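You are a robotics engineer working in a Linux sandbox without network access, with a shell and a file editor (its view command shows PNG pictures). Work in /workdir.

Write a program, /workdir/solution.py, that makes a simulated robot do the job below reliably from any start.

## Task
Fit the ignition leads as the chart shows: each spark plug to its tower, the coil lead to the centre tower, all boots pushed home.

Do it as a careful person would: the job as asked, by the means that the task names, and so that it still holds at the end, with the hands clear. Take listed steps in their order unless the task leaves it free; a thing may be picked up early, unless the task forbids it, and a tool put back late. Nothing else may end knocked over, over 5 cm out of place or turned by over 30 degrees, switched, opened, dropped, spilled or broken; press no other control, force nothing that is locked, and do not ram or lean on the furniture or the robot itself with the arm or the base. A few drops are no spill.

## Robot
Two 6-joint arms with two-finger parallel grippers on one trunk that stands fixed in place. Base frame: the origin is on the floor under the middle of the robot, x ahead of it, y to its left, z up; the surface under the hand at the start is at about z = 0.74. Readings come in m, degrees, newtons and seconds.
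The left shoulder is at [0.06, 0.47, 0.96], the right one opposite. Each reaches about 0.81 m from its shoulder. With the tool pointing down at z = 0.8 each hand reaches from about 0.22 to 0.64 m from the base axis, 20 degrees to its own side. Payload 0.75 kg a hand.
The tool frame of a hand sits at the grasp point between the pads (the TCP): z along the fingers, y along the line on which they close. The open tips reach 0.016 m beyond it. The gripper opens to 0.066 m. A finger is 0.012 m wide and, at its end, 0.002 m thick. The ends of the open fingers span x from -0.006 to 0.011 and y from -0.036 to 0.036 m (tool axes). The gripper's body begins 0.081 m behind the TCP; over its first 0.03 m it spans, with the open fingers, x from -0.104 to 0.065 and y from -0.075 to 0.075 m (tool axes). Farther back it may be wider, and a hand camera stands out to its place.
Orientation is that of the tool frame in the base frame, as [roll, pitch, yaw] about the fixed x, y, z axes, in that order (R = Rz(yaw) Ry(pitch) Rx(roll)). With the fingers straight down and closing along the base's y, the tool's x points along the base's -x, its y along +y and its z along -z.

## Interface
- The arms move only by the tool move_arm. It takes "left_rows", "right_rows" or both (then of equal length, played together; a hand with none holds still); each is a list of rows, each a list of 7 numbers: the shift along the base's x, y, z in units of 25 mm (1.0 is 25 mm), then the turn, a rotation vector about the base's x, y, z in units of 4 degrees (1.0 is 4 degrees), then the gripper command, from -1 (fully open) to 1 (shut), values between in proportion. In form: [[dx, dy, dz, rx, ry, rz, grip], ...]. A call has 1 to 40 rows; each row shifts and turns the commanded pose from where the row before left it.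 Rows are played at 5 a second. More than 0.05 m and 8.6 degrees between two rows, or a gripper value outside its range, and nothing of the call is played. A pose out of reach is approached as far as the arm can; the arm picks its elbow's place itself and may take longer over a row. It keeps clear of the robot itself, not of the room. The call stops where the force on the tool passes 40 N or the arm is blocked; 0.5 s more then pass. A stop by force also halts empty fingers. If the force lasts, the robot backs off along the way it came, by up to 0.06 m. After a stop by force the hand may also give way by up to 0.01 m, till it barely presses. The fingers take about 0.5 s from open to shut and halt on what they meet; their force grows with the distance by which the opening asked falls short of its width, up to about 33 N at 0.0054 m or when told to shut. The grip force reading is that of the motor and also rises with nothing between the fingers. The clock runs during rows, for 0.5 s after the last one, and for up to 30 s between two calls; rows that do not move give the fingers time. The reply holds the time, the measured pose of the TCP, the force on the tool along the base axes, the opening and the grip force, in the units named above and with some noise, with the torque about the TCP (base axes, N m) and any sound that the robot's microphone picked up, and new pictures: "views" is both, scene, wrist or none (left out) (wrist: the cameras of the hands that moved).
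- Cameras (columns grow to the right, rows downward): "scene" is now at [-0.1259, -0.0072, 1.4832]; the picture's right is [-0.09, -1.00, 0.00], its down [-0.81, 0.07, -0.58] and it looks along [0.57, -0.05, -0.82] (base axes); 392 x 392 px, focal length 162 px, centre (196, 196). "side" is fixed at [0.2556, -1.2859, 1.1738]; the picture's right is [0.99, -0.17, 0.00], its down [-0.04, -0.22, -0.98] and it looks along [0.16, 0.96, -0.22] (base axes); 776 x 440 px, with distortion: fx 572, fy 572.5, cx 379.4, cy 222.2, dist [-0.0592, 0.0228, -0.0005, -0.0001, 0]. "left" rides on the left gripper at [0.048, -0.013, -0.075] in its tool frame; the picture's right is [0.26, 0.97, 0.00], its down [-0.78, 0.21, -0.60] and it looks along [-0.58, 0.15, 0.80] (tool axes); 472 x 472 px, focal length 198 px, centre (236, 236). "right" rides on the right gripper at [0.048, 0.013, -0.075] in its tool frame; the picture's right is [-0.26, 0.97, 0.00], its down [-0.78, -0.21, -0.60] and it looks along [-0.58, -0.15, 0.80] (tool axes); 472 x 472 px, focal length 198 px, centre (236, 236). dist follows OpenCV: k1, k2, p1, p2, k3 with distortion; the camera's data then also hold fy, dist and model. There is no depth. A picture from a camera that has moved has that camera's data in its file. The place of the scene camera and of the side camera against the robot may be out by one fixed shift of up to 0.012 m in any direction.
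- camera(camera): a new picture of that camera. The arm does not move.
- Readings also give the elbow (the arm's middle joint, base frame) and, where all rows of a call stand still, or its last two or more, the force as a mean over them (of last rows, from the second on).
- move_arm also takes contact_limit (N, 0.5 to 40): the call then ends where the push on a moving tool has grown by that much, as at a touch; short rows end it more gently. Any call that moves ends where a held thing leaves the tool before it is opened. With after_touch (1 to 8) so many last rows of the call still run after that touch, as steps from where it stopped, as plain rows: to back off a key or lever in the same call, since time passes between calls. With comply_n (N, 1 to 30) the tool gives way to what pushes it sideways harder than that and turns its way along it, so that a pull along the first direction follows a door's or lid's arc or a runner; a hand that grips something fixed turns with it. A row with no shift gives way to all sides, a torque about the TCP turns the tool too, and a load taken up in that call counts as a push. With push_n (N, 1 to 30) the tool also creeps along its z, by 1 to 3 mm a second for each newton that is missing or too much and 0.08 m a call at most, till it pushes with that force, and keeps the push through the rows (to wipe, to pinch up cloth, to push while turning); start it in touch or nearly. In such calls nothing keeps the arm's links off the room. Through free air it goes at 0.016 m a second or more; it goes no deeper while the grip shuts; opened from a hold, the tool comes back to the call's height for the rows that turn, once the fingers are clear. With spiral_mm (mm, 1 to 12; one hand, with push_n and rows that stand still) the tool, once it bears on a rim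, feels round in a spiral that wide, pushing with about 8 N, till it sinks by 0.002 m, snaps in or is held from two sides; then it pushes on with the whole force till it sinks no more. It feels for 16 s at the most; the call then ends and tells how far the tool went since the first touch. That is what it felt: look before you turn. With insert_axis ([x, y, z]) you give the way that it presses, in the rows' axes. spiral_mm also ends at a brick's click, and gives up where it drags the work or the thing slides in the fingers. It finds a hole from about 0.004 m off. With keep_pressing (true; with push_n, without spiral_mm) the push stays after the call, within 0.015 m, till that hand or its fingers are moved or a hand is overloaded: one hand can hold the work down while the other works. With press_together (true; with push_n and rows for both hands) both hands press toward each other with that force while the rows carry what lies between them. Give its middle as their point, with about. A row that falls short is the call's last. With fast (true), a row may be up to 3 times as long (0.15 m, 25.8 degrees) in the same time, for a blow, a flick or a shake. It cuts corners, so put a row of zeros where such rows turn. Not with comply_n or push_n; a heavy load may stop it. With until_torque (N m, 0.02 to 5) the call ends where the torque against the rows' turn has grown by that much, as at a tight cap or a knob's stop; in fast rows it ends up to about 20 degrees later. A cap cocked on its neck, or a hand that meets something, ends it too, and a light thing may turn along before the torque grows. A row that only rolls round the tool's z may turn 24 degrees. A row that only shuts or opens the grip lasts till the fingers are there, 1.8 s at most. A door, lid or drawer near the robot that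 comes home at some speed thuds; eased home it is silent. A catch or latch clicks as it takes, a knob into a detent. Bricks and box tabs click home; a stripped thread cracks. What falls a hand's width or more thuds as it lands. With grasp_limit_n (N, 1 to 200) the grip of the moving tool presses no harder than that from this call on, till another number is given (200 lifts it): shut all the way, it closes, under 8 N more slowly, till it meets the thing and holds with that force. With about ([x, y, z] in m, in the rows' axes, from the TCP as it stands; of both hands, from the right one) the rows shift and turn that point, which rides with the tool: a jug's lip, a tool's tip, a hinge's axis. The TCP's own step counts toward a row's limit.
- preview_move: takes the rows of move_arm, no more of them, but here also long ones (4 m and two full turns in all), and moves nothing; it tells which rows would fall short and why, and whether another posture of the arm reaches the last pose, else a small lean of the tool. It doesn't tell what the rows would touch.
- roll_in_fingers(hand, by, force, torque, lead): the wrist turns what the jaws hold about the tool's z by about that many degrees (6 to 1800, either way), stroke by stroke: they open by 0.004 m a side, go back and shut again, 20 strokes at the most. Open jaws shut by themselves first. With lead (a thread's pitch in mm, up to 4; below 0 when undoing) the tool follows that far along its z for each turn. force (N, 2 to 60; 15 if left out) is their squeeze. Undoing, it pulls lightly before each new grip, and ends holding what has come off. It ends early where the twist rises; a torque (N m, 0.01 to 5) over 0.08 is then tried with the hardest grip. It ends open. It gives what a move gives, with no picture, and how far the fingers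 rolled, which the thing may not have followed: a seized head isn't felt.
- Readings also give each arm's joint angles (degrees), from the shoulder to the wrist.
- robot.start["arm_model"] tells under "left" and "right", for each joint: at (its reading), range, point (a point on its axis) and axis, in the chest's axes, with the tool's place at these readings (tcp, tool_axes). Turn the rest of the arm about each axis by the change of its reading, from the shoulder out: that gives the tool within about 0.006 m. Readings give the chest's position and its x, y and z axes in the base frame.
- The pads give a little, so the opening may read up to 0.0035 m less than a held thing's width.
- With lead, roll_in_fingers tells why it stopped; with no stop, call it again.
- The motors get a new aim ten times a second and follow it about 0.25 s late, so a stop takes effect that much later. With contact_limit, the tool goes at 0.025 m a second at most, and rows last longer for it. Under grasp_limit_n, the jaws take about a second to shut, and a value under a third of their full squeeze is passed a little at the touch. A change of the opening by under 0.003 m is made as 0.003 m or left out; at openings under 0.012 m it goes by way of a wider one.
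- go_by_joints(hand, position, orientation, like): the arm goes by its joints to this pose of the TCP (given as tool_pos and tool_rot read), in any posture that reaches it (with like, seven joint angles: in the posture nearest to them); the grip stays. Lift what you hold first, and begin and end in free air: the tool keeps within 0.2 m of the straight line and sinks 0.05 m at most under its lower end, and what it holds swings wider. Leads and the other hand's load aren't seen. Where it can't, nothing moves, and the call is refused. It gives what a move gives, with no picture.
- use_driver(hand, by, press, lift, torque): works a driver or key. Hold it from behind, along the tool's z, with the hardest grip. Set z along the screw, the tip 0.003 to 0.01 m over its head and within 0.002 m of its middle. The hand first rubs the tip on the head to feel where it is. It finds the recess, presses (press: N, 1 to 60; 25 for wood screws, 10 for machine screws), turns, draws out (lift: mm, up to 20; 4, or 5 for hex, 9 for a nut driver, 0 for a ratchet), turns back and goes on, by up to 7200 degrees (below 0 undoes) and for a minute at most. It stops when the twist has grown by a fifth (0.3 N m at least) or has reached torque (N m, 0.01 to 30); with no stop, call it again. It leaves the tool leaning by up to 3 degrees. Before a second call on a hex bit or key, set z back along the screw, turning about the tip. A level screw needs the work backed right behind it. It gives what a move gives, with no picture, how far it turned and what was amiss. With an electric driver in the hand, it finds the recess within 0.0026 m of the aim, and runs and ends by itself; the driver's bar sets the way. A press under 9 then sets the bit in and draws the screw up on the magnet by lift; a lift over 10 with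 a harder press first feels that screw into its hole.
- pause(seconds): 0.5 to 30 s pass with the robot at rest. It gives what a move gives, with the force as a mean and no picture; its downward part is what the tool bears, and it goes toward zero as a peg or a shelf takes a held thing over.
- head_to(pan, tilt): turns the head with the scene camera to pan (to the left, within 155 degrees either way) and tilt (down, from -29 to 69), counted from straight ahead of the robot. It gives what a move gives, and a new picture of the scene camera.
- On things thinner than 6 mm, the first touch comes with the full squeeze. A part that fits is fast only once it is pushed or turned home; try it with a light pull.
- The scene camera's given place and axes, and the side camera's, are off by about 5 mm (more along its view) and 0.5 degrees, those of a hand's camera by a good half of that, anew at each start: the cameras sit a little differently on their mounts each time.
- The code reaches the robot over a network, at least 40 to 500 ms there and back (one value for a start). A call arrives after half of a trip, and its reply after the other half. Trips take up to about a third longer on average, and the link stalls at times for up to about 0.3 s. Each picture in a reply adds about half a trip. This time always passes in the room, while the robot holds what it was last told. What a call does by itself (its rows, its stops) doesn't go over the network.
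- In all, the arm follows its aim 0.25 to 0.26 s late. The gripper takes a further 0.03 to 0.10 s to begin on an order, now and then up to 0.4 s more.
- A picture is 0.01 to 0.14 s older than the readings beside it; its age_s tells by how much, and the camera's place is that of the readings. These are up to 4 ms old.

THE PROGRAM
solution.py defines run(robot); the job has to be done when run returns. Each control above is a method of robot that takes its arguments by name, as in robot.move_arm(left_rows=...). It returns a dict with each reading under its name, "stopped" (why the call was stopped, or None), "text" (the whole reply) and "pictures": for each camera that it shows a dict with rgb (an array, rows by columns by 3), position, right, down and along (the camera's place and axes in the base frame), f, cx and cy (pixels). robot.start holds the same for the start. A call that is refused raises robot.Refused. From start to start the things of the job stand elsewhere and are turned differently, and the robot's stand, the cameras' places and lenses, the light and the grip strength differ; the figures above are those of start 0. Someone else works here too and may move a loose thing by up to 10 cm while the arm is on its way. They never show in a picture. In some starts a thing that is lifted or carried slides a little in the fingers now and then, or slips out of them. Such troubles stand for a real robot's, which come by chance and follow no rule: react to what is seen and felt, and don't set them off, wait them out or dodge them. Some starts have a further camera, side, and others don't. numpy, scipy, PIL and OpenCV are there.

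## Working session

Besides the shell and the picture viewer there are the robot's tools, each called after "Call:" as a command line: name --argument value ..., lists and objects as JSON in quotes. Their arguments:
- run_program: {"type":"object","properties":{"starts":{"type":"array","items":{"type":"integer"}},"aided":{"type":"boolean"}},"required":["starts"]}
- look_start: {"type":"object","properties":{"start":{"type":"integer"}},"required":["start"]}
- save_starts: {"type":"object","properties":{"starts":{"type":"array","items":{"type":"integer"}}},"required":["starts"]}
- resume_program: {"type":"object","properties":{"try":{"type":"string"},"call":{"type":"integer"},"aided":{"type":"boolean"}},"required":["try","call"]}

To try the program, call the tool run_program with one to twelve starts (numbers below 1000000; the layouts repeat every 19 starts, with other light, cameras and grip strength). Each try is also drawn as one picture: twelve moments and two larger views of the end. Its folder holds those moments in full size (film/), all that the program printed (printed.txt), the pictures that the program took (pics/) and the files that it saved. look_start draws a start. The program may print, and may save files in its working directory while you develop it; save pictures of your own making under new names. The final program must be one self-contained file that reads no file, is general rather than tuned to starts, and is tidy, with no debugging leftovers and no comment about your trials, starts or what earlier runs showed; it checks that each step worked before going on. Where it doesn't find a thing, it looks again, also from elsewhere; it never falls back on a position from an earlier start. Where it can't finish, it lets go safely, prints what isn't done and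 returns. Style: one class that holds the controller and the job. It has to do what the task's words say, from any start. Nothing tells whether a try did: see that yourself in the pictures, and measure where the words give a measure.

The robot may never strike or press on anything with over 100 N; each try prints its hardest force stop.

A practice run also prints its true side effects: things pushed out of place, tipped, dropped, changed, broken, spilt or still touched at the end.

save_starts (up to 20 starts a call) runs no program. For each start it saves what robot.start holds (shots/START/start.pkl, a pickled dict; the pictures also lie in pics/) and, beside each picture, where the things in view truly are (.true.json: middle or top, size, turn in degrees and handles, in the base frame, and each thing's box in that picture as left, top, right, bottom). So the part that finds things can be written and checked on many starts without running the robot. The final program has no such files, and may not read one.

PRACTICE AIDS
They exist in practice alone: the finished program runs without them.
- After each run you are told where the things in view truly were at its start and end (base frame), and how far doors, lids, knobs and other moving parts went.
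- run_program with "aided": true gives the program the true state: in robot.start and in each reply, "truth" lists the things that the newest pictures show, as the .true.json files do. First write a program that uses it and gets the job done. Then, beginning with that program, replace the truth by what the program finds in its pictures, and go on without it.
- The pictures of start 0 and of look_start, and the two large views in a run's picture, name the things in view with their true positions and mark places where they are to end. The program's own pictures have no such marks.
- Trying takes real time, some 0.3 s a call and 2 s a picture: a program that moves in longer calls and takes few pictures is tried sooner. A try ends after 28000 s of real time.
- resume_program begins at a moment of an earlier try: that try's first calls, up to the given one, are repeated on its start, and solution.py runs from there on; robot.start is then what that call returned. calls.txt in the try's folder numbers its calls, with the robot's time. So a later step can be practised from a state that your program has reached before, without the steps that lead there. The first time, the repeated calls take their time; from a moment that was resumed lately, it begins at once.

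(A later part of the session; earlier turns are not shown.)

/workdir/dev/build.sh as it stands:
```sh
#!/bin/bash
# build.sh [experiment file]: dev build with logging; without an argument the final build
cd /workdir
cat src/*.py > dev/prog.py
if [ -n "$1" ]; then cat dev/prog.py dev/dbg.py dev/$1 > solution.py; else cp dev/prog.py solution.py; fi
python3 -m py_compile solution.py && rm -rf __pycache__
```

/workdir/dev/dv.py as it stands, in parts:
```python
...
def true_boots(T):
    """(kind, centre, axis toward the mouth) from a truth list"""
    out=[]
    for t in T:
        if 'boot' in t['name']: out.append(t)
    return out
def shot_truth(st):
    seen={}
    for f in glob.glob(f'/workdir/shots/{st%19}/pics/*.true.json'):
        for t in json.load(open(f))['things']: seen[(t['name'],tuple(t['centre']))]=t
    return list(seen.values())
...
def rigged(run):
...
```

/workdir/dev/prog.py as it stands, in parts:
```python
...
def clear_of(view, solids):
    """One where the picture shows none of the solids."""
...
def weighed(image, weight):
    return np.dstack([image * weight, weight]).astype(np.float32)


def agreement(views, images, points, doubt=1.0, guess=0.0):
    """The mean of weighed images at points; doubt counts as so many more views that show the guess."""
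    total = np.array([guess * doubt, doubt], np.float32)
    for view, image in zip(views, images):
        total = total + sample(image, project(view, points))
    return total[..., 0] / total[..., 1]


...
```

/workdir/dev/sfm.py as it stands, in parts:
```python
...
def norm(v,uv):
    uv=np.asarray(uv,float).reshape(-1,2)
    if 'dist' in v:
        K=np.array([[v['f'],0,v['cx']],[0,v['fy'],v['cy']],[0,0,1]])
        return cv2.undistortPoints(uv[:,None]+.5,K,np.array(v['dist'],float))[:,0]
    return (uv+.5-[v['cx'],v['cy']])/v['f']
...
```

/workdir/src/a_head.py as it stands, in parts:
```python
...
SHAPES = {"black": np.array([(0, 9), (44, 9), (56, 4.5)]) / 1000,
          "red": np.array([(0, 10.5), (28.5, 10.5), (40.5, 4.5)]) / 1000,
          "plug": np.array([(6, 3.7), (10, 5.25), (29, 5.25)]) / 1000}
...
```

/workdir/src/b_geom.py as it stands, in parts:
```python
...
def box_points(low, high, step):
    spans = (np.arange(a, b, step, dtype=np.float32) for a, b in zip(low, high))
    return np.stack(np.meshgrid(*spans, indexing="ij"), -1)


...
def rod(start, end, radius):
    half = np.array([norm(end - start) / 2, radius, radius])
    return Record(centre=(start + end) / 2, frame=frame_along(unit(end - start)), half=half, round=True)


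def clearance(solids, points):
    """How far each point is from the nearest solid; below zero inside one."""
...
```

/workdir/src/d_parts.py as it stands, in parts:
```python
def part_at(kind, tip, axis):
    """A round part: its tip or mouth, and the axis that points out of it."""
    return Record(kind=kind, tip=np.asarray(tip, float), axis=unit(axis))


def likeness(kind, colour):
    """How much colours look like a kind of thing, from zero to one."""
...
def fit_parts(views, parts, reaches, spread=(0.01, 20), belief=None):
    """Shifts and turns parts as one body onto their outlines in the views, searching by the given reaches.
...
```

View /workdir/v/a.png

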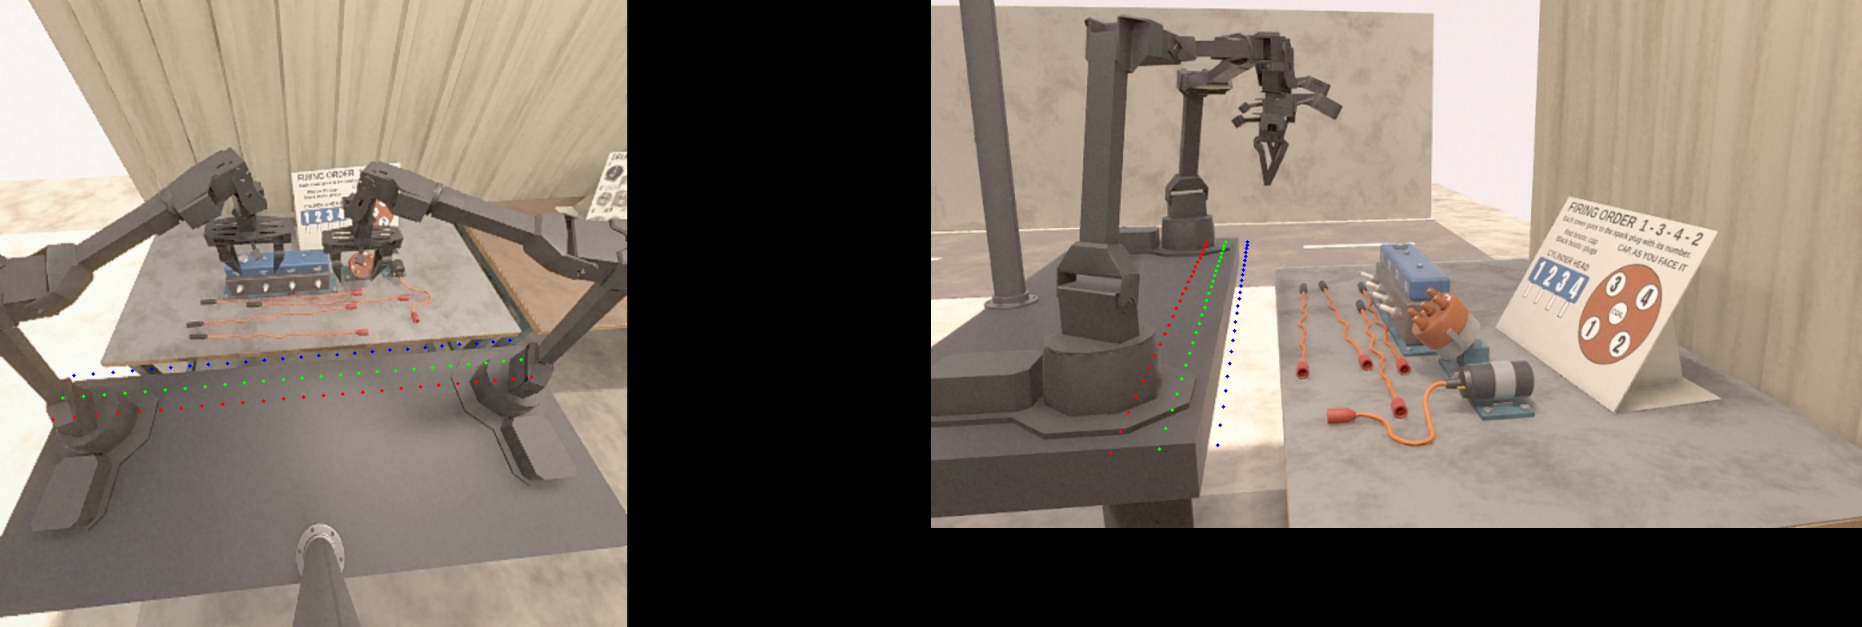

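```bash
cd /workdir && sed -i 's/^STAND = .*/STAND = (-300, 170, -620, 620, 780, 835)/' src/a_head.py && cat >> src/d_parts.py <<'E'


def rear(boot):
    """Where the cable leaves a boot."""
    return boot.tip - SHAPES[boot.kind][-1, 0] * boot.axis


def middle(boot):
    return boot.tip - SHAPES[boot.kind][1, 0] / 2 * boot.axis


def boot_solid(boot):
    return rod(boot.tip, rear(boot) + 0.005 * boot.axis, SHAPES[boot.kind][0, 1])


def evidence(views, rig, kind):
    """Weighed images of how much each pixel looks like a kind of thing, where nothing known looks like it too."""
    for view in views:
        if kind not in view.evidence:
            like = likeness(kind, view.colour)
            if kind == "cable":
                like = 0.4 * like + 0.6 * cv2.GaussianBlur(like, (0, 0), 1.5)
            alike = rig.dark + [rig.stand] if kind == "black" else rig.cap
            view.evidence[kind] = weighed(like, view.free * clear_of(view, alike))
    return [view.evidence[kind] for view in views]


def even_directions(count):
    heights = (np.arange(count) + 0.5) / count * 2 - 1
    around = np.arange(count) * np.pi * (3 - np.sqrt(5))
    return np.column_stack([np.sqrt(1 - heights ** 2) * np.cos(around), np.sqrt(1 - heights ** 2) * np.sin(around),
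                            heights])


def find_boots(views, rig, kind, low, high):
    """The boots of a kind within a box, the surest first."""
    step, grid = 0.005, box_points(low, high, 0.005)
    body, cable = (agreement(views, evidence(views, rig, name), grid, doubt=0.3) for name in (kind, "cable"))
    seeds = (ndimage.uniform_filter(body, 2) > 0.6) & (ndimage.maximum_filter(cable, 21) > 0.5)
    seeds = grid[seeds][np.argsort(-body[seeds])[:20000]]
    seeds = seeds[clearance([rig.bench, rig.stand] + rig.dark + rig.cap, seeds) > 0.005]
    axes, straight, length = even_directions(200).astype(np.float32), *SHAPES[kind][1:, 0]

    def along(volume, *depths):
        shifts = np.subtract(straight / 2, depths)[:, None, None, None] * axes
        cells = np.clip(np.round((seeds[:, None] + shifts - low) / step).astype(np.int32), 0, np.array(body.shape) - 1)
        return volume[cells[..., 0], cells[..., 1], cells[..., 2]].mean(0)

    cable = ndimage.maximum_filter(cable, 2)
    score = (along(body, 0.004, straight / 2, straight, length - 0.005) - 0.15 * np.abs(axes[:, 2])
             + 0.7 * along(cable, length + 0.006, length + 0.016) - 0.5 * along(body, -0.008, length + 0.01))
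    boots, tried = [], 0
    while len(seeds) and score.max() > 0.8 and tried < 14:
        seed, axis = np.unravel_index(score.argmax(), score.shape)
        guess = part_at(kind, seeds[seed] + straight / 2 * axes[axis], axes[axis])
        boot, tried = fit_parts(views, [guess], (0.008, 0.005, 0.003, 0.002))[0], tried + 1
        boot.sureness = sureness(views, rig, boot)
        score[norm(seeds - seeds[seed], axis=1) < 0.012] = 0
        if boot.sureness > 0.5 and all(clearance([boot_solid(other)], middle(boot)) > 0 for other in boots):
            score[clearance([boot_solid(boot)], seeds) < 0.004] = 0
            boots.append(boot)
    return sorted(boots, key=lambda boot: -boot.sureness)


def sureness(views, rig, boot):
    """How well a fitted boot is borne out by its outline, its colour and the cable behind it."""
    inside = boot.tip - np.outer(np.linspace(0.003, SHAPES[boot.kind][1, 0], 6), boot.axis)
    body = agreement(views, evidence(views, rig, boot.kind), inside, doubt=0.2).mean()
    cable = agreement(views, evidence(views, rig, "cable"), rear(boot) - np.outer([0.005, 0.01], boot.axis), doubt=0.2)
    return float(min(boot.found + 0.1, body, cable.mean() + 0.2))
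E
dev/build.sh x3.py; cat > dev/t.py <<'E'
from dv import *
ims=[];lab=[]
for st in (2,3,5,7,11,13,14,16):
    s,V=rigged(f'007_start{st}'); R=s.rig; W=[V[k] for k in (0,1,2,3,4,5,8,9,10,11,14,15)]
    T=true_boots(shot_truth(st))
    for kind,lo,hi in (('black',(.15,-.1,.66),(.62,.58,.86)),('red',(.15,-.58,.66),(.62,.1,.86))):
        t=time.time(); B=find_boots(W,R,kind,np.array(lo),np.array(hi)); o=[]
        for b in B:
            c=(b.tip+rear(b))/2; d=min((c-np.array(t_['centre']) for t_ in T),key=norm)
            o.append(f"{norm(d)*1000:.0f}mm/{b.sureness:.2f}/{b.found:.2f}/{np.degrees(np.arcsin(b.axis[2])):.0f}")
        print(st,kind,f'{time.time()-t:.1f}s',len(B),' '.join(o))
E
cd dev; time python3 t.py
```

```text
2 black 1.3s 4 1mm/0.91/0.95/1 1mm/0.74/0.88/1 2mm/0.62/0.96/-0 1mm/0.53/0.97/-1
2 red 1.3s 5 2mm/0.97/0.97/-0 2mm/0.97/0.97/-1 2mm/0.96/0.99/1 2mm/0.96/0.93/-18 3mm/0.85/0.96/0
3 black 1.2s 4 4mm/0.95/0.95/1 3mm/0.91/0.93/1 3mm/0.81/0.98/-1 4mm/0.71/0.94/2
3 red 1.3s 5 6mm/0.97/0.96/8 5mm/0.97/0.94/-0 6mm/0.97/0.97/-1 6mm/0.96/1.00/1 7mm/0.95/0.98/0
5 black 1.2s 4 2mm/0.92/0.94/0 3mm/0.84/0.97/0 2mm/0.83/0.94/-1 2mm/0.73/0.96/6
5 red 1.3s 5 3mm/0.98/0.88/1 3mm/0.98/0.88/1 4mm/0.97/0.92/-1 4mm/0.97/0.97/9 4mm/0.96/0.99/-1
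7 black 1.4s 5 8mm/0.82/0.93/1 9mm/0.81/0.93/0 8mm/0.64/0.96/0 18mm/0.60/0.54/61 9mm/0.54/0.91/1
7 red 1.4s 5 6mm/0.91/0.95/1 6mm/0.80/1.00/0 7mm/0.76/0.97/1 6mm/0.63/0.92/-0 6mm/0.53/0.92/0
11 black 1.4s 5 5mm/0.91/0.92/1 6mm/0.90/0.95/0 5mm/0.81/0.85/-2 5mm/0.81/0.93/1 15mm/0.70/0.60/6
11 red 1.3s 5 3mm/0.98/0.95/-4 2mm/0.97/0.95/-0 3mm/0.97/0.95/1 2mm/0.96/0.99/2 3mm/0.95/0.98/0
13 black 1.4s 4 8mm/0.91/0.90/-9 8mm/0.80/0.94/0 7mm/0.59/0.69/0 7mm/0.57/0.87/-0
13 red 1.4s 5 4mm/0.98/0.95/1 6mm/0.97/0.94/0 5mm/0.97/0.97/-2 5mm/0.96/0.99/1 6mm/0.96/0.96/2
14 black 1.4s 5 7mm/0.84/0.93/-0 6mm/0.70/0.60/-2 5mm/0.69/0.88/-0 11mm/0.52/0.42/25 12mm/0.51/0.52/29
14 red 1.3s 5 9mm/0.98/0.92/-1 8mm/0.97/0.96/0 9mm/0.97/0.95/-1 9mm/0.96/0.96/3 10mm/0.96/1.00/1
16 black 1.4s 4 5mm/0.95/0.93/0 5mm/0.94/0.91/0 4mm/0.83/0.93/-1 5mm/0.76/0.91/0
16 red 1.4s 5 3mm/0.97/0.93/1 4mm/0.97/0.94/-2 4mm/0.96/0.90/-20 3mm/0.96/0.99/0 4mm/0.92/0.88/-2
real	0m23.646s
user	0m24.570s
sys	0m0.375s
```

```bash
cd /workdir && ls . src dev runs && wc -l src/*.py dev/*.py && cat src/a_head.py src/b_geom.py
```

```text
.:
dev
pics
runs
shots
solution.py
src
start0
v

dev:
base.py
build.sh
dbg.py
dv.py
prog.py
sfm.py
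t.py
tb.py
x1.py
x2.py
x3.py

runs:
002_start0
003_start10
003_start4
004_start4
005_start4
006_start4
007_start11
007_start13
007_start14
007_start16
007_start2
007_start3
007_start5
007_start7
008_start3

src:
a_head.py
b_geom.py
c_pictures.py
d_parts.py
m_motion.py
    42 src/a_head.py
   196 src/b_geom.py
   149 src/c_pictures.py
   183 src/d_parts.py
   221 src/m_motion.py
    56 dev/base.py
    34 dev/dbg.py
    60 dev/dv.py
   791 dev/prog.py
   168 dev/sfm.py
    11 dev/t.py
    29 dev/tb.py
    17 dev/x1.py
    10 dev/x2.py
    55 dev/x3.py
  2022 total
"""Fits the ignition leads of a bench engine: plugs to towers as its chart shows, the coil lead to the centre."""
from itertools import combinations, permutations, product
from types import SimpleNamespace as Record

import cv2
import numpy as np
from numpy.linalg import norm
from scipy import ndimage
from scipy.optimize import least_squares
from scipy.spatial import cKDTree
from scipy.spatial.transform import Rotation

HANDS = ("left", "right")
SIDE = {"left": 1.0, "right": -1.0}
OTHER = {"left": "right", "right": "left"}
X, Y, Z = np.eye(3)

# The robot. Lengths are in metres and angles in degrees, but joint values are in radians.
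JOINTS = [0, 1, 3, 4, 5, 6]
JOINT_PLAY = np.radians([0.12, 1.1, 0.45, 0.12, 0.25, 0.12])  # half the band in which friction holds a joint
FULL_OPENING = 0.066
POINTING_DOWN = np.diag([-1.0, 1.0, -1.0])
# Sections of a finger, as (z, least x, greatest x, inner y, outer y), with y counted from its pad.
FINGER = np.array([(17, -3, 8, 0, 2), (-5, -11, 13, 0, 10), (-40, -25, 21, 1, 25), (-55, -30, 25, 3, 38),
                   (-78, -30, 19, 3, 42)]) / 1000
# Boxes, as least and greatest x, y and z in millimetres: the gripper's rail, two cameras and wrist, and the stand.
GRIPPER = [(-28, 18, -75, 75, -102, -75), (15, 65, -26, 26, -97, -72), (-112, -25, -23, 23, -142, -93),
           (-32, 32, -32, 32, -215, -100)]
STAND = (-300, 170, -620, 620, 780, 835)

# The parts.
TOWER_RING = 0.033
PLUG_PITCH, PLUG_RISE = 0.09, 25
# Round parts as (depth behind the tip or mouth, radius).
SHAPES = {"black": np.array([(0, 9), (44, 9), (56, 4.5)]) / 1000,
          "red": np.array([(0, 10.5), (28.5, 10.5), (40.5, 4.5)]) / 1000,
          "plug": np.array([(6, 3.7), (10, 5.25), (29, 5.25)]) / 1000}
# The head's plate, block and cover, from the bench under the middle of the plug tips.
HEAD = [(33, 160, -207, 207, 0, 7), (49, 141, -181, 181, 0, 86), (56, 134, -173, 173, 86, 132)]
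# The plates of distributor and coil and the distributor's bracket, from the bench under the centre tower's tip.
PLATES = [(42, 137, -51, 51, 0, 7), (48, 130, -190, -100, 0, 7), (55, 120, -25, 25, 0, 60)]
LEAD_LENGTH, CABLE_RADIUS = 0.49, 0.0035


# ---------------------------------------------------------------------------------------------- geometry

def unit(v):
    v = np.asarray(v, float)
    return v / np.maximum(norm(v, axis=-1, keepdims=True), 1e-12)


def spin(vector):
    """The rotation matrix of a rotation vector."""
    return cv2.Rodrigues(np.asarray(vector, float))[0]


def spin_between(start, end):
    """The rotation vector that takes one orientation to another."""
    return Rotation.from_matrix(end @ start.T).as_rotvec()


def turn(axis, degrees):
    return spin(unit(axis) * np.radians(degrees))


def angle(a, b):
    return np.degrees(np.arccos(np.clip(unit(a) @ unit(b), -1, 1)))


def leaning(heading, tilt, roll=0.0):
    """The tool's orientation when it points down, tilted toward a heading and rolled about that heading."""
    return turn(Z, heading) @ turn(X, roll) @ turn(Y, -tilt) @ POINTING_DOWN


def frame_along(axis):
    """Columns: the axis, the level direction to its left, and the upward direction across it."""
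    left = np.cross(Z, axis)
    left = unit(left) if norm(left) > 1e-6 else Y
    return np.column_stack([axis, left, np.cross(axis, left)])


def between(start, end, share):
    """The pose at a share of the way from one pose to another."""
    return start[0] + share * (end[0] - start[0]), spin(share * spin_between(start[1], end[1])) @ start[1]


def box_points(low, high, step):
    spans = (np.arange(a, b, step, dtype=np.float32) for a, b in zip(low, high))
    return np.stack(np.meshgrid(*spans, indexing="ij"), -1)


def ramp(values, low, high):
    return np.clip((values - low) / (high - low), 0, 1)


# ------------------------------------------------------------------------------------------------ solids

def box(limits, place=np.zeros(3), frame=np.eye(3)):
    """A box from its least and greatest x, y and z, in millimetres, in a frame."""
    low, high = np.reshape(limits, (3, 2)).T / 1000
    return Record(centre=place + frame @ (low + high) / 2, frame=frame, half=(high - low) / 2, round=False)


def rod(start, end, radius):
    half = np.array([norm(end - start) / 2, radius, radius])
    return Record(centre=(start + end) / 2, frame=frame_along(unit(end - start)), half=half, round=True)


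def clearance(solids, points):
    """How far each point is from the nearest solid; below zero inside one."""
    least = np.ones(np.shape(points)[:-1])
    for solid in solids:
        local = np.abs((points - solid.centre) @ solid.frame)
        if solid.round:
            local = np.stack([local[..., 0], norm(local[..., 1:], axis=-1)], -1)
        beyond = local - solid.half[:local.shape[-1]]
        least = np.minimum(least, norm(np.maximum(beyond, 0), axis=-1) + np.minimum(beyond.max(-1), 0))
    return least


def skin(solid, step):
    """Points on a solid's surface."""
    counts = np.ceil(2 * solid.half / step).astype(int) + 1
    cube = np.stack(np.meshgrid(*(np.linspace(-1, 1, count) for count in counts)), -1).reshape(-1, 3)
    cube = cube[np.abs(cube).max(1) == 1]
    if solid.round:
        cube[:, 1:] = unit(cube[:, 1:]) * np.abs(cube[:, 1:]).max(1, keepdims=True)
    return solid.centre + cube * solid.half @ solid.frame.T


# -------------------------------------------------------------------------------------------- kinematics

def forward(arm, q):
    """The tool's place and orientation at joint angles q, the arm's Jacobian, and the places of its joints."""
    R, shift, axes, points = np.eye(3), np.zeros(3), [], []
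    for axis, point, change in zip(arm.axes, arm.points, q - arm.rest):
        axes.append(R @ axis)
        points.append(R @ point + shift)
        step = spin(axis * change)
        shift = shift + R @ (point - step @ point)
        R = R @ step
    place = R @ arm.tool[0] + shift
    jacobian = np.vstack([np.cross(axes, place - np.array(points)).T, np.transpose(axes)])
    return place, R @ arm.tool[1], jacobian, points


def inverse(arm, pose, q):
    """The joint angles near q that give a pose, or None where the arm cannot take it."""
    for _ in range(40):
        place, R, jacobian, _ = forward(arm, q)
        error = np.r_[pose[0] - place, spin_between(R, pose[1])]
        if norm(error) < 1e-5:
            return q if np.all((q > arm.limits[:, 0]) & (q < arm.limits[:, 1])) else None
        step = np.linalg.solve(jacobian.T @ jacobian + 1e-7 * np.eye(6), jacobian.T @ error)
        q = q + step * min(1.0, 0.4 / np.abs(step).max())
    return None


def arm_solids(arm, q):
    """The upper arm, the forearm and the parts of the gripper at true joint angles q."""
    place, R, _, joints = forward(arm, q)
    links = [rod(joints[1], joints[2], 0.06), rod(joints[2], joints[4], 0.045)]
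    return links + [box(limits, place, R) for limits in GRIPPER + [(-30, 25, -60, 60, -75, 17)]]


def camera_pose(arm, view, errors):
    """Where a hand's camera truly was, given the errors of the six joint readings and of the camera's mount."""
    read, true = forward(arm, view.q), forward(arm, view.q + errors[:6])
    twist = true[1] @ read[1].T
    place = view.read_place + view.read_axes @ errors[6:9]
    return true[0] + twist @ (place - read[0]), twist @ view.read_axes @ spin(errors[9:])


# ----------------------------------------------------------------------------------------------- cameras

def project(view, points):
    """Pixel places (column, row) of points; those behind the camera land far outside the picture."""
    local = (points - view.place) @ view.axes
    depth = local[..., 2:]
    return np.where(depth > 0.005, local[..., :2] / np.maximum(depth, 0.005) * view.f + view.centre, -1e4)


def sight_lines(view, pixels):
    """Unit directions of pixels in the camera's own axes."""
    flat = (np.asarray(pixels, float) - view.centre) / view.f
    return unit(np.concatenate([flat, np.ones_like(flat[..., :1])], -1))


def rays(view, pixels):
    return sight_lines(view, pixels) @ view.axes.T


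def sample(image, pixels):
    """The image's values at fractional pixels, zero outside it."""
    flat = np.asarray(pixels, np.float32).reshape(-1, 2)
    padded = np.zeros((-(-max(len(flat), 1) // 1024) * 1024, 2), np.float32)
    padded[:len(flat)] = flat
    values = cv2.remap(image, padded.reshape(-1, 1024, 2), None, cv2.INTER_LINEAR)
    return values.reshape(-1, *image.shape[2:])[:len(flat)].reshape(*np.shape(pixels)[:-1], *image.shape[2:])


def meeting_points(start_a, along_a, start_b, along_b):
    """Where pairs of rays pass closest, how far apart they pass, and the lesser distance along them."""
    cosine, gap = (along_a * along_b).sum(-1), start_b - start_a
    on_a, on_b = (gap * along_a).sum(-1), (gap * along_b).sum(-1)
    spread = np.maximum(1 - cosine ** 2, 1e-9)
    reach_a, reach_b = (on_a - cosine * on_b) / spread, (cosine * on_a - on_b) / spread
    a, b = start_a + reach_a[..., None] * along_a, start_b + reach_b[..., None] * along_b
    return (a + b) / 2, norm(a - b, axis=-1), np.minimum(reach_a, reach_b)


def epipolar_errors(gap, along_a, along_b):
    """By what angle pairs of rays, which start a gap apart, fail to meet."""
    normal_a, normal_b = np.cross(gap, along_a), np.cross(gap, along_b)
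    return (normal_a * along_b).sum(-1) / np.sqrt((normal_a ** 2 + normal_b ** 2).sum(-1) + 1e-12)


def find_features(view):
    grey = cv2.cvtColor(view.rgb, cv2.COLOR_RGB2GRAY)
    free = cv2.erode(view.free, np.ones((9, 9))).astype(np.uint8)
    points, descriptions = cv2.SIFT_create(1500, contrastThreshold=0.01).detectAndCompute(grey, free)
    if len(points) < 2:
        return np.zeros((0, 3)), np.zeros((0, 128))
    pixels = np.array([point.pt for point in points]) - 0.25
    return sight_lines(view, pixels), np.sqrt(descriptions / descriptions.sum(1, keepdims=True))


def match_features(a, b, tolerance):
    """Sight lines of the features that two views share, as far as their present poses allow within an angle."""
    (lines_a, looks_a), (lines_b, looks_b) = a.features, b.features
    if min(len(lines_a), len(lines_b)) < 2 or norm(b.place - a.place) < 0.025:
        return np.zeros((0, 3)), np.zeros((0, 3))
    distance = 2 - 2 * looks_a @ looks_b.T
    best, nearest = distance.argmin(1), np.partition(distance, 1, axis=1)
    good = (nearest[:, 0] < 0.55 * nearest[:, 1]) & (distance.argmin(0)[best] == np.arange(len(best)))
    errors = epipolar_errors(b.place - a.place, lines_a @ a.axes.T, lines_b[best] @ b.axes.T)
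    good &= np.abs(errors) < np.radians(tolerance)
    return lines_a[good], lines_b[best[good]]
```

```bash
cd /workdir && cat src/c_pictures.py src/d_parts.py
```

```text
def clear_of_fingers(view):
    """One where the picture shows the room, zero where it shows the gripper."""
    free = np.ones(view.rgb.shape[:2], np.float32)
    corners = np.array([(x, y + view.opening / 2, z) for z, *sides in FINGER for x, y in product(sides[:2], sides[2:])])
    for side in (1, -1):
        local = (view.tool[0] + corners * [1, side, 1] @ view.tool[1].T - view.place) @ view.axes
        pixels = np.int32(local[:, :2] / np.maximum(local[:, 2:], 0.002) * view.f + view.centre)
        for first in range(0, len(corners) - 4, 4):
            cv2.fillConvexPoly(free, cv2.convexHull(pixels[first:first + 8]), 0)
    free[int(0.94 * len(free)):] = 0
    return cv2.erode(free, np.ones((7, 7)))


def disc(size):
    return cv2.getStructuringElement(cv2.MORPH_ELLIPSE, (size, size))


def redness(colour):
    return (colour[..., 0] - colour[..., 1]) / (colour[..., 0] + colour[..., 1] + 0.05)


def clear_of(view, solids):
    """One where the picture shows none of the solids."""
    free = np.ones(view.rgb.shape[:2], np.float32)
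    for solid in solids:
        pixels = project(view, skin(solid, max(0.02, solid.half.max() / 15)))
        pixels = np.int32(pixels[np.abs(pixels).max(1) < 5000])
        if len(pixels):
            cv2.fillConvexPoly(free, cv2.convexHull(pixels), 0)
    return cv2.erode(free, np.ones((5, 5)))


def weighed(image, weight):
    return np.dstack([image * weight, weight]).astype(np.float32)


def agreement(views, images, points, doubt=1.0, guess=0.0):
    """The mean of weighed images at points; doubt counts as so many more views that show the guess."""
    total = np.array([guess * doubt, doubt], np.float32)
    for view, image in zip(views, images):
        total = total + sample(image, project(view, points))
    return total[..., 0] / total[..., 1]


def brass_spots(view):
    """The middles of small bright spots on a red-brown ground."""
    lift = cv2.morphologyEx(cv2.GaussianBlur(view.colour[..., 1], (0, 0), 0.7), cv2.MORPH_TOPHAT, disc(17))
    ground = cv2.morphologyEx(redness(view.colour), cv2.MORPH_CLOSE, disc(17))
    core = (lift > 0.45 * cv2.dilate(lift, disc(9))) & (lift > 0.15) & (ground > 0.2) & (view.free > 0)
    _, _, stats, middles = cv2.connectedComponentsWithStats(core.astype(np.uint8))
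    sizes = stats[:, 2:4]
    return middles[(stats[:, 4] >= 4) & (sizes.max(1) < 18) & (stats[:, 4] > 0.45 * sizes.max(1) ** 2)]


def nearest_spots(views, spots, points):
    """For each view and point, the way in pixels from the point's picture to the nearest spot."""
    pixels = [project(view, points) for view in views]
    return np.array([own[cKDTree(own).query(at)[1]] - at for own, at in zip(spots, pixels)])


def find_cap(views):
    """The distributor cap: its axis, its centre tower's tip and those of the ring; None if it isn't seen."""
    seen = [(view, spots) for view in views for spots in [brass_spots(view)] if len(spots)]
    points = [np.zeros((0, 3))]
    for (a, spots_a), (b, spots_b) in combinations(seen, 2):
        along_a, along_b = rays(a, spots_a)[:, None], rays(b, spots_b)[None]
        meeting, apart, reach = meeting_points(a.place, along_a, b.place, along_b)
        points.append(meeting[(apart < 0.002) & (reach > 0.05) & (reach < 0.5) & ((along_a * along_b).sum(-1) < 0.98)])
    points = np.concatenate(points)
    if len(points) < 5:
        return None
    views, spots = zip(*seen)
    support = ramp(norm(nearest_spots(views, spots, points), axis=-1), 2.5, 0.5).sum(0)
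    tips = []
    for k in np.argsort(-support):
        if len(tips) < 25 and support[k] > 2 and all(norm(points[k] - points[tip]) > 0.012 for tip in tips):
            tips.append(k)
    best, best_support = None, 0
    for centre in tips:
        near = [tip for tip in tips if abs(norm(points[tip] - points[centre]) - TOWER_RING) < 0.005]
        for a, b in combinations(near, 2):
            first, second = points[a] - points[centre], points[b] - points[centre]
            if abs(angle(first, second) - 90) < 10:
                R = Rotation.align_vectors([first, second], [Y, Z])[0].as_matrix()
                pattern = points[centre] + TOWER_RING * np.array([0 * X, Y, Z, -Y, -Z]) @ R.T
                votes = ramp(norm(nearest_spots(views, spots, pattern), axis=-1), 4, 1).sum(0)
                if votes.min() > 1.5 and votes.sum() > best_support:
                    best, best_support = (points[centre], R), votes.sum()
    if best is None:
        return None

    def pattern(trial):
        return best[0] + trial[:3] + trial[6] * np.array([0 * X, Y, Z, -Y, -Z]) @ (spin(trial[3:6]) @ best[1]).T

    def misses(trial):
        return nearest_spots(views, spots, pattern(trial)).ravel()

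    fit = least_squares(misses, np.r_[np.zeros(6), TOWER_RING], loss="arctan", x_scale=[1] * 3 + [30] * 3 + [1]).x
    tips, axis = pattern(fit), (spin(fit[3:6]) @ best[1])[:, 0]
    return Record(centre=tips[0], ring=tips[1:], axis=axis * np.sign(axis[2]))


def plug_axis(yaw):
    """The direction in which a plug stands out of a head that is turned by yaw."""
    return turn(Z, yaw) @ turn(Y, PLUG_RISE) @ -X


def find_plug_row(views, cap):
    """The rough places of the four plug tips, from left to right, and their axis; None if they aren't seen."""
    step, low = 0.003, cap.centre + [-0.14, 0.05, -0.09]
    grid = box_points(low, low + [0.2, 0.52, 0.1], step)
    lifts = [cv2.morphologyEx(view.colour.min(2), cv2.MORPH_TOPHAT, disc(21)) for view in views]
    white = agreement(views, [weighed(ramp(lift, 0.1, 0.6), view.free) for view, lift in zip(views, lifts)], grid)
    best, best_score = None, 0.3
    for yaw in range(-15, 16, 2):
        axis, row = plug_axis(yaw), turn(Z, yaw) @ Y * PLUG_PITCH
        up = frame_along(axis)[:, 2]

        def at(*shifts):
            return sum(ndimage.shift(white, -np.round(shift / step), order=0) for shift in shifts) / len(shifts)

        beside = (side * 0.016 - axis * 0.015 for side in (up, -up, unit(row), -unit(row)))
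        single = at(*(-axis * depth for depth in (0.01, 0.018, 0.026))) - 0.5 * at(axis * 0.01, *beside)
        score = sum(ndimage.shift(single, np.round(k * row / step), order=0) for k in range(4)) / 4
        if score.max() > best_score:
            first = grid.reshape(-1, 3)[score.argmax()]
            best, best_score = Record(tips=first - np.arange(4)[:, None] * row, axis=axis), score.max()
    return best


def model_rig(plugs, cap, table, bench_points):
    """The solids of the bench and of what is bolted to it, and the place where the lead leaves the coil."""
    left = unit((plugs[0].tip - plugs[-1].tip) * [1, 1, 0])
    frame = np.column_stack([np.cross(left, Z), left, Z])
    head, post = (np.r_[point[:2], table] for point in (np.mean([plug.tip for plug in plugs], 0), cap.centre))
    on_top = bench_points[np.abs(bench_points[:, 2] - table) < 0.003]
    edge = np.quantile((on_top - head) @ frame[:, 0], 0.002)
    coil = [post + frame @ [x, -0.145, 0.04] for x in (0.008, 0.038, 0.137)]
    return Record(
        frame=frame, head=head, edge=edge, outlet=coil[0], stand=box(STAND),
        bench=box((1000 * edge, 700, -700, 600, -40, 0), head, frame),
        dark=[box(limits, head, frame) for limits in HEAD] + [box(limits, post, frame) for limits in PLATES]
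        + [rod(*coil[:2], 0.014), rod(*coil[1:], 0.029)],
        cap=[rod(cap.centre - 0.023 * cap.axis, cap.centre - 0.085 * cap.axis, 0.049)]
        + [rod(tip + 0.004 * cap.axis, tip - 0.023 * cap.axis, 0.008) for tip in (cap.centre, *cap.ring)],
        plugs=[rod(plug.tip - near * plug.axis, plug.tip - far * plug.axis, radius)
               for plug in plugs for near, far, radius in ((0, 0.034, 0.006), (0.034, 0.056, 0.012))])


def part_at(kind, tip, axis):
    """A round part: its tip or mouth, and the axis that points out of it."""
    return Record(kind=kind, tip=np.asarray(tip, float), axis=unit(axis))


def likeness(kind, colour):
    """How much colours look like a kind of thing, from zero to one."""
    red, green, blue = np.moveaxis(colour, -1, 0)
    strength, hue = (red - blue) / (red + blue + 0.1), (green - blue) / np.maximum(red - blue, 0.05)
    if kind == "red":
        return ramp(strength, 0.15, 0.3) * ramp(hue, 0.22, 0.12)
    if kind == "cable":
        return ramp(strength, 0.2, 0.35) * ramp(hue, 0.2, 0.3)
    if kind == "black":
        return ramp(np.abs(strength), 0.2, 0.12) * ramp(green, 0.65, 0.5)
    return ramp(np.abs(strength), 0.25, 0.15) * ramp(green, 0.6, 0.9)


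def surface(part, count=32):
    """Rings of points round a part, from its tip."""
    depths, radii = SHAPES[part.kind].T[..., None]
    around = np.arange(count) * 2 * np.pi / count
    rings = np.stack(np.broadcast_arrays(-depths, radii * np.cos(around), radii * np.sin(around)), -1)
    return rings.reshape(-1, 3) @ frame_along(part.axis).T


def outline(view, part):
    """Points on a part's outline in a view, from its tip, and the outward directions in the picture."""
    points = surface(part)
    pixels = project(view, part.tip + points)
    if np.abs(pixels).max() > 2000:
        return np.zeros((0, 3)), np.zeros((0, 2))
    hull = cv2.convexHull(pixels.astype(np.float32), returnPoints=False)[:, 0]
    hull = np.r_[hull, hull[0]]
    steps = np.diff(pixels[hull], axis=0)
    run = np.r_[0, np.cumsum(norm(steps, axis=1))]
    stations = np.arange(0.5, run[-1], max(2.0, run[-1] / 100))
    edge = np.stack([np.interp(stations, run, column) for column in points[hull].T], -1)
    outward = unit(steps[np.searchsorted(run, stations) - 1] @ [[0, -1], [1, 0]])
    if part.kind == "plug":
        depth = -edge @ part.axis
        sides = (depth > 0.007) & (depth < 0.027)
        edge, outward = edge[sides], outward[sides]
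        toward = unit(view.place - part.tip)
        if toward @ part.axis > 0:
            shoulder = -0.006 * part.axis + 0.0032 * unit(toward - (toward @ part.axis) * part.axis)
            forward_way = unit(np.diff(project(view, part.tip + shoulder + np.outer([0, 0.001], part.axis)), axis=0))
            edge, outward = np.vstack([edge, [shoulder] * 3]), np.vstack([outward, *[forward_way] * 3])
    return edge, outward


def find_edges(view, part, reach):
    """For the free points of a part's outline: the points, outward directions, nearest edges and their strengths."""
    points, outward = outline(view, part)
    pixels = project(view, part.tip + points)
    free = sample(view.free, pixels) > 0.99
    points, outward, pixels = points[free], outward[free], pixels[free]
    reach = np.clip(reach * view.f / norm(part.tip - view.place), 1.5, 14)
    offsets = np.arange(-int(2 * reach) - 4, int(2 * reach) + 5) / 2
    across = pixels[:, None] + offsets[:, None] * outward[:, None]
    colours, visible = sample(view.colour, across), sample(view.free, across)
    like = likeness(part.kind, colours)
    contrast = norm(colours[:, 5:-3] - colours[:, 3:-5], axis=-1) * visible[:, :-8] * visible[:, 8:]
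    if part.kind == "plug":
        contrast *= colours[:, 5:-3, 2] < colours[:, 3:-5, 2]
    fitting = like[:, :-8] * (1 - (0.3 if part.kind == "plug" else 0.8) * like[:, 8:])
    offsets = offsets[4:-4]
    best = (np.minimum(contrast, 0.3 + 0.2 * contrast) * fitting * (1 - 0.5 * (offsets / reach) ** 2)).argmax(1)
    rows = np.arange(len(points))
    near = np.exp(-0.5 * ((offsets - offsets[best, None]) / 0.8) ** 2) * contrast ** 2 + 1e-9
    found = (near * offsets).sum(1) / near.sum(1)
    return points, outward, pixels + found[:, None] * outward, ramp((contrast * fitting)[rows, best], 0.02, 0.1)


def fit_parts(views, parts, reaches, spread=(0.01, 20), belief=None):
    """Shifts and turns parts as one body onto their outlines in the views, searching by the given reaches.

    The spread (in m and degrees) and the belief, a function of the parts that should be zero, hold them where
    the pictures don't. Gives the parts, each with the share of its outline that was found and its number of points.
    """
    first, pivot = parts, np.mean([part.tip - 0.02 * part.axis for part in parts], 0)
    scale, total = np.repeat([spread[0], np.radians(spread[1])], 3), np.zeros(6)

    def moved(change):
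        R = spin(change[3:])
        return [part_at(part.kind, pivot + change[:3] + R @ (part.tip - pivot), R @ part.axis) for part in first]

    for reach in reaches:
        edges = [(view, k, *find_edges(view, part, reach)) for view in views for k, part in enumerate(parts)]
        back = spin(total[3:])

        def gaps(change):
            now, R = moved(change), spin(change[3:]) @ back.T
            return [((project(view, now[k].tip + points @ R.T) - found) * outward).sum(1)
                    for view, k, points, outward, found, _ in edges]

        weights = np.concatenate([edge[5] for edge in edges])
        leeway = np.concatenate([np.full(len(edge[5]), 0.4 + 0.15 * reach * edge[0].f / norm(pivot - edge[0].place))
                                 for edge in edges])

        def misses(change):
            gap = np.concatenate(gaps(change)) / leeway
            return np.r_[np.sign(gap) * np.sqrt(weights * np.log1p(gap ** 2)), change / scale,
                         belief(*moved(change)) if belief else []]

        total = least_squares(misses, total, x_scale=scale, max_nfev=6).x
        parts = moved(total)
    for k, part in enumerate(parts):
        hits = np.concatenate([edge[5] * (np.abs(gap) < 1.2) for edge, gap in zip(edges, gaps(total)) if edge[1] == k])
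        part.seen, part.found = len(hits), hits.sum() / max(len(hits), 1)
    return parts


def rear(boot):
    """Where the cable leaves a boot."""
    return boot.tip - SHAPES[boot.kind][-1, 0] * boot.axis


def middle(boot):
    return boot.tip - SHAPES[boot.kind][1, 0] / 2 * boot.axis


def boot_solid(boot):
    return rod(boot.tip, rear(boot) + 0.005 * boot.axis, SHAPES[boot.kind][0, 1])


def evidence(views, rig, kind):
    """Weighed images of how much each pixel looks like a kind of thing, where nothing known looks like it too."""
    for view in views:
        if kind not in view.evidence:
            like = likeness(kind, view.colour)
            if kind == "cable":
                like = 0.4 * like + 0.6 * cv2.GaussianBlur(like, (0, 0), 1.5)
            alike = rig.dark + [rig.stand] if kind == "black" else rig.cap
            view.evidence[kind] = weighed(like, view.free * clear_of(view, alike))
    return [view.evidence[kind] for view in views]


def even_directions(count):
    heights = (np.arange(count) + 0.5) / count * 2 - 1
    around = np.arange(count) * np.pi * (3 - np.sqrt(5))
    return np.column_stack([np.sqrt(1 - heights ** 2) * np.cos(around), np.sqrt(1 - heights ** 2) * np.sin(around),
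                            heights])


def find_boots(views, rig, kind, low, high):
    """The boots of a kind within a box, the surest first."""
    step, grid = 0.005, box_points(low, high, 0.005)
    body, cable = (agreement(views, evidence(views, rig, name), grid, doubt=0.3) for name in (kind, "cable"))
    seeds = (ndimage.uniform_filter(body, 2) > 0.6) & (ndimage.maximum_filter(cable, 21) > 0.5)
    seeds = grid[seeds][np.argsort(-body[seeds])[:20000]]
    seeds = seeds[clearance([rig.bench, rig.stand] + rig.dark + rig.cap, seeds) > 0.005]
    axes, straight, length = even_directions(200).astype(np.float32), *SHAPES[kind][1:, 0]

    def along(volume, *depths):
        shifts = np.subtract(straight / 2, depths)[:, None, None, None] * axes
        cells = np.clip(np.round((seeds[:, None] + shifts - low) / step).astype(np.int32), 0, np.array(body.shape) - 1)
        return volume[cells[..., 0], cells[..., 1], cells[..., 2]].mean(0)

    cable = ndimage.maximum_filter(cable, 2)
    score = (along(body, 0.004, straight / 2, straight, length - 0.005) - 0.15 * np.abs(axes[:, 2])
             + 0.7 * along(cable, length + 0.006, length + 0.016) - 0.5 * along(body, -0.008, length + 0.01))
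    boots, tried = [], 0
    while len(seeds) and score.max() > 0.8 and tried < 14:
        seed, axis = np.unravel_index(score.argmax(), score.shape)
        guess = part_at(kind, seeds[seed] + straight / 2 * axes[axis], axes[axis])
        boot, tried = fit_parts(views, [guess], (0.008, 0.005, 0.003, 0.002))[0], tried + 1
        boot.sureness = sureness(views, rig, boot)
        score[norm(seeds - seeds[seed], axis=1) < 0.012] = 0
        if boot.sureness > 0.5 and all(clearance([boot_solid(other)], middle(boot)) > 0 for other in boots):
            score[clearance([boot_solid(boot)], seeds) < 0.004] = 0
            boots.append(boot)
    return sorted(boots, key=lambda boot: -boot.sureness)


def sureness(views, rig, boot):
    """How well a fitted boot is borne out by its outline, its colour and the cable behind it."""
    inside = boot.tip - np.outer(np.linspace(0.003, SHAPES[boot.kind][1, 0], 6), boot.axis)
    body = agreement(views, evidence(views, rig, boot.kind), inside, doubt=0.2).mean()
    cable = agreement(views, evidence(views, rig, "cable"), rear(boot) - np.outer([0.005, 0.01], boot.axis), doubt=0.2)
    return float(min(boot.found + 0.1, body, cable.mean() + 0.2))
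```

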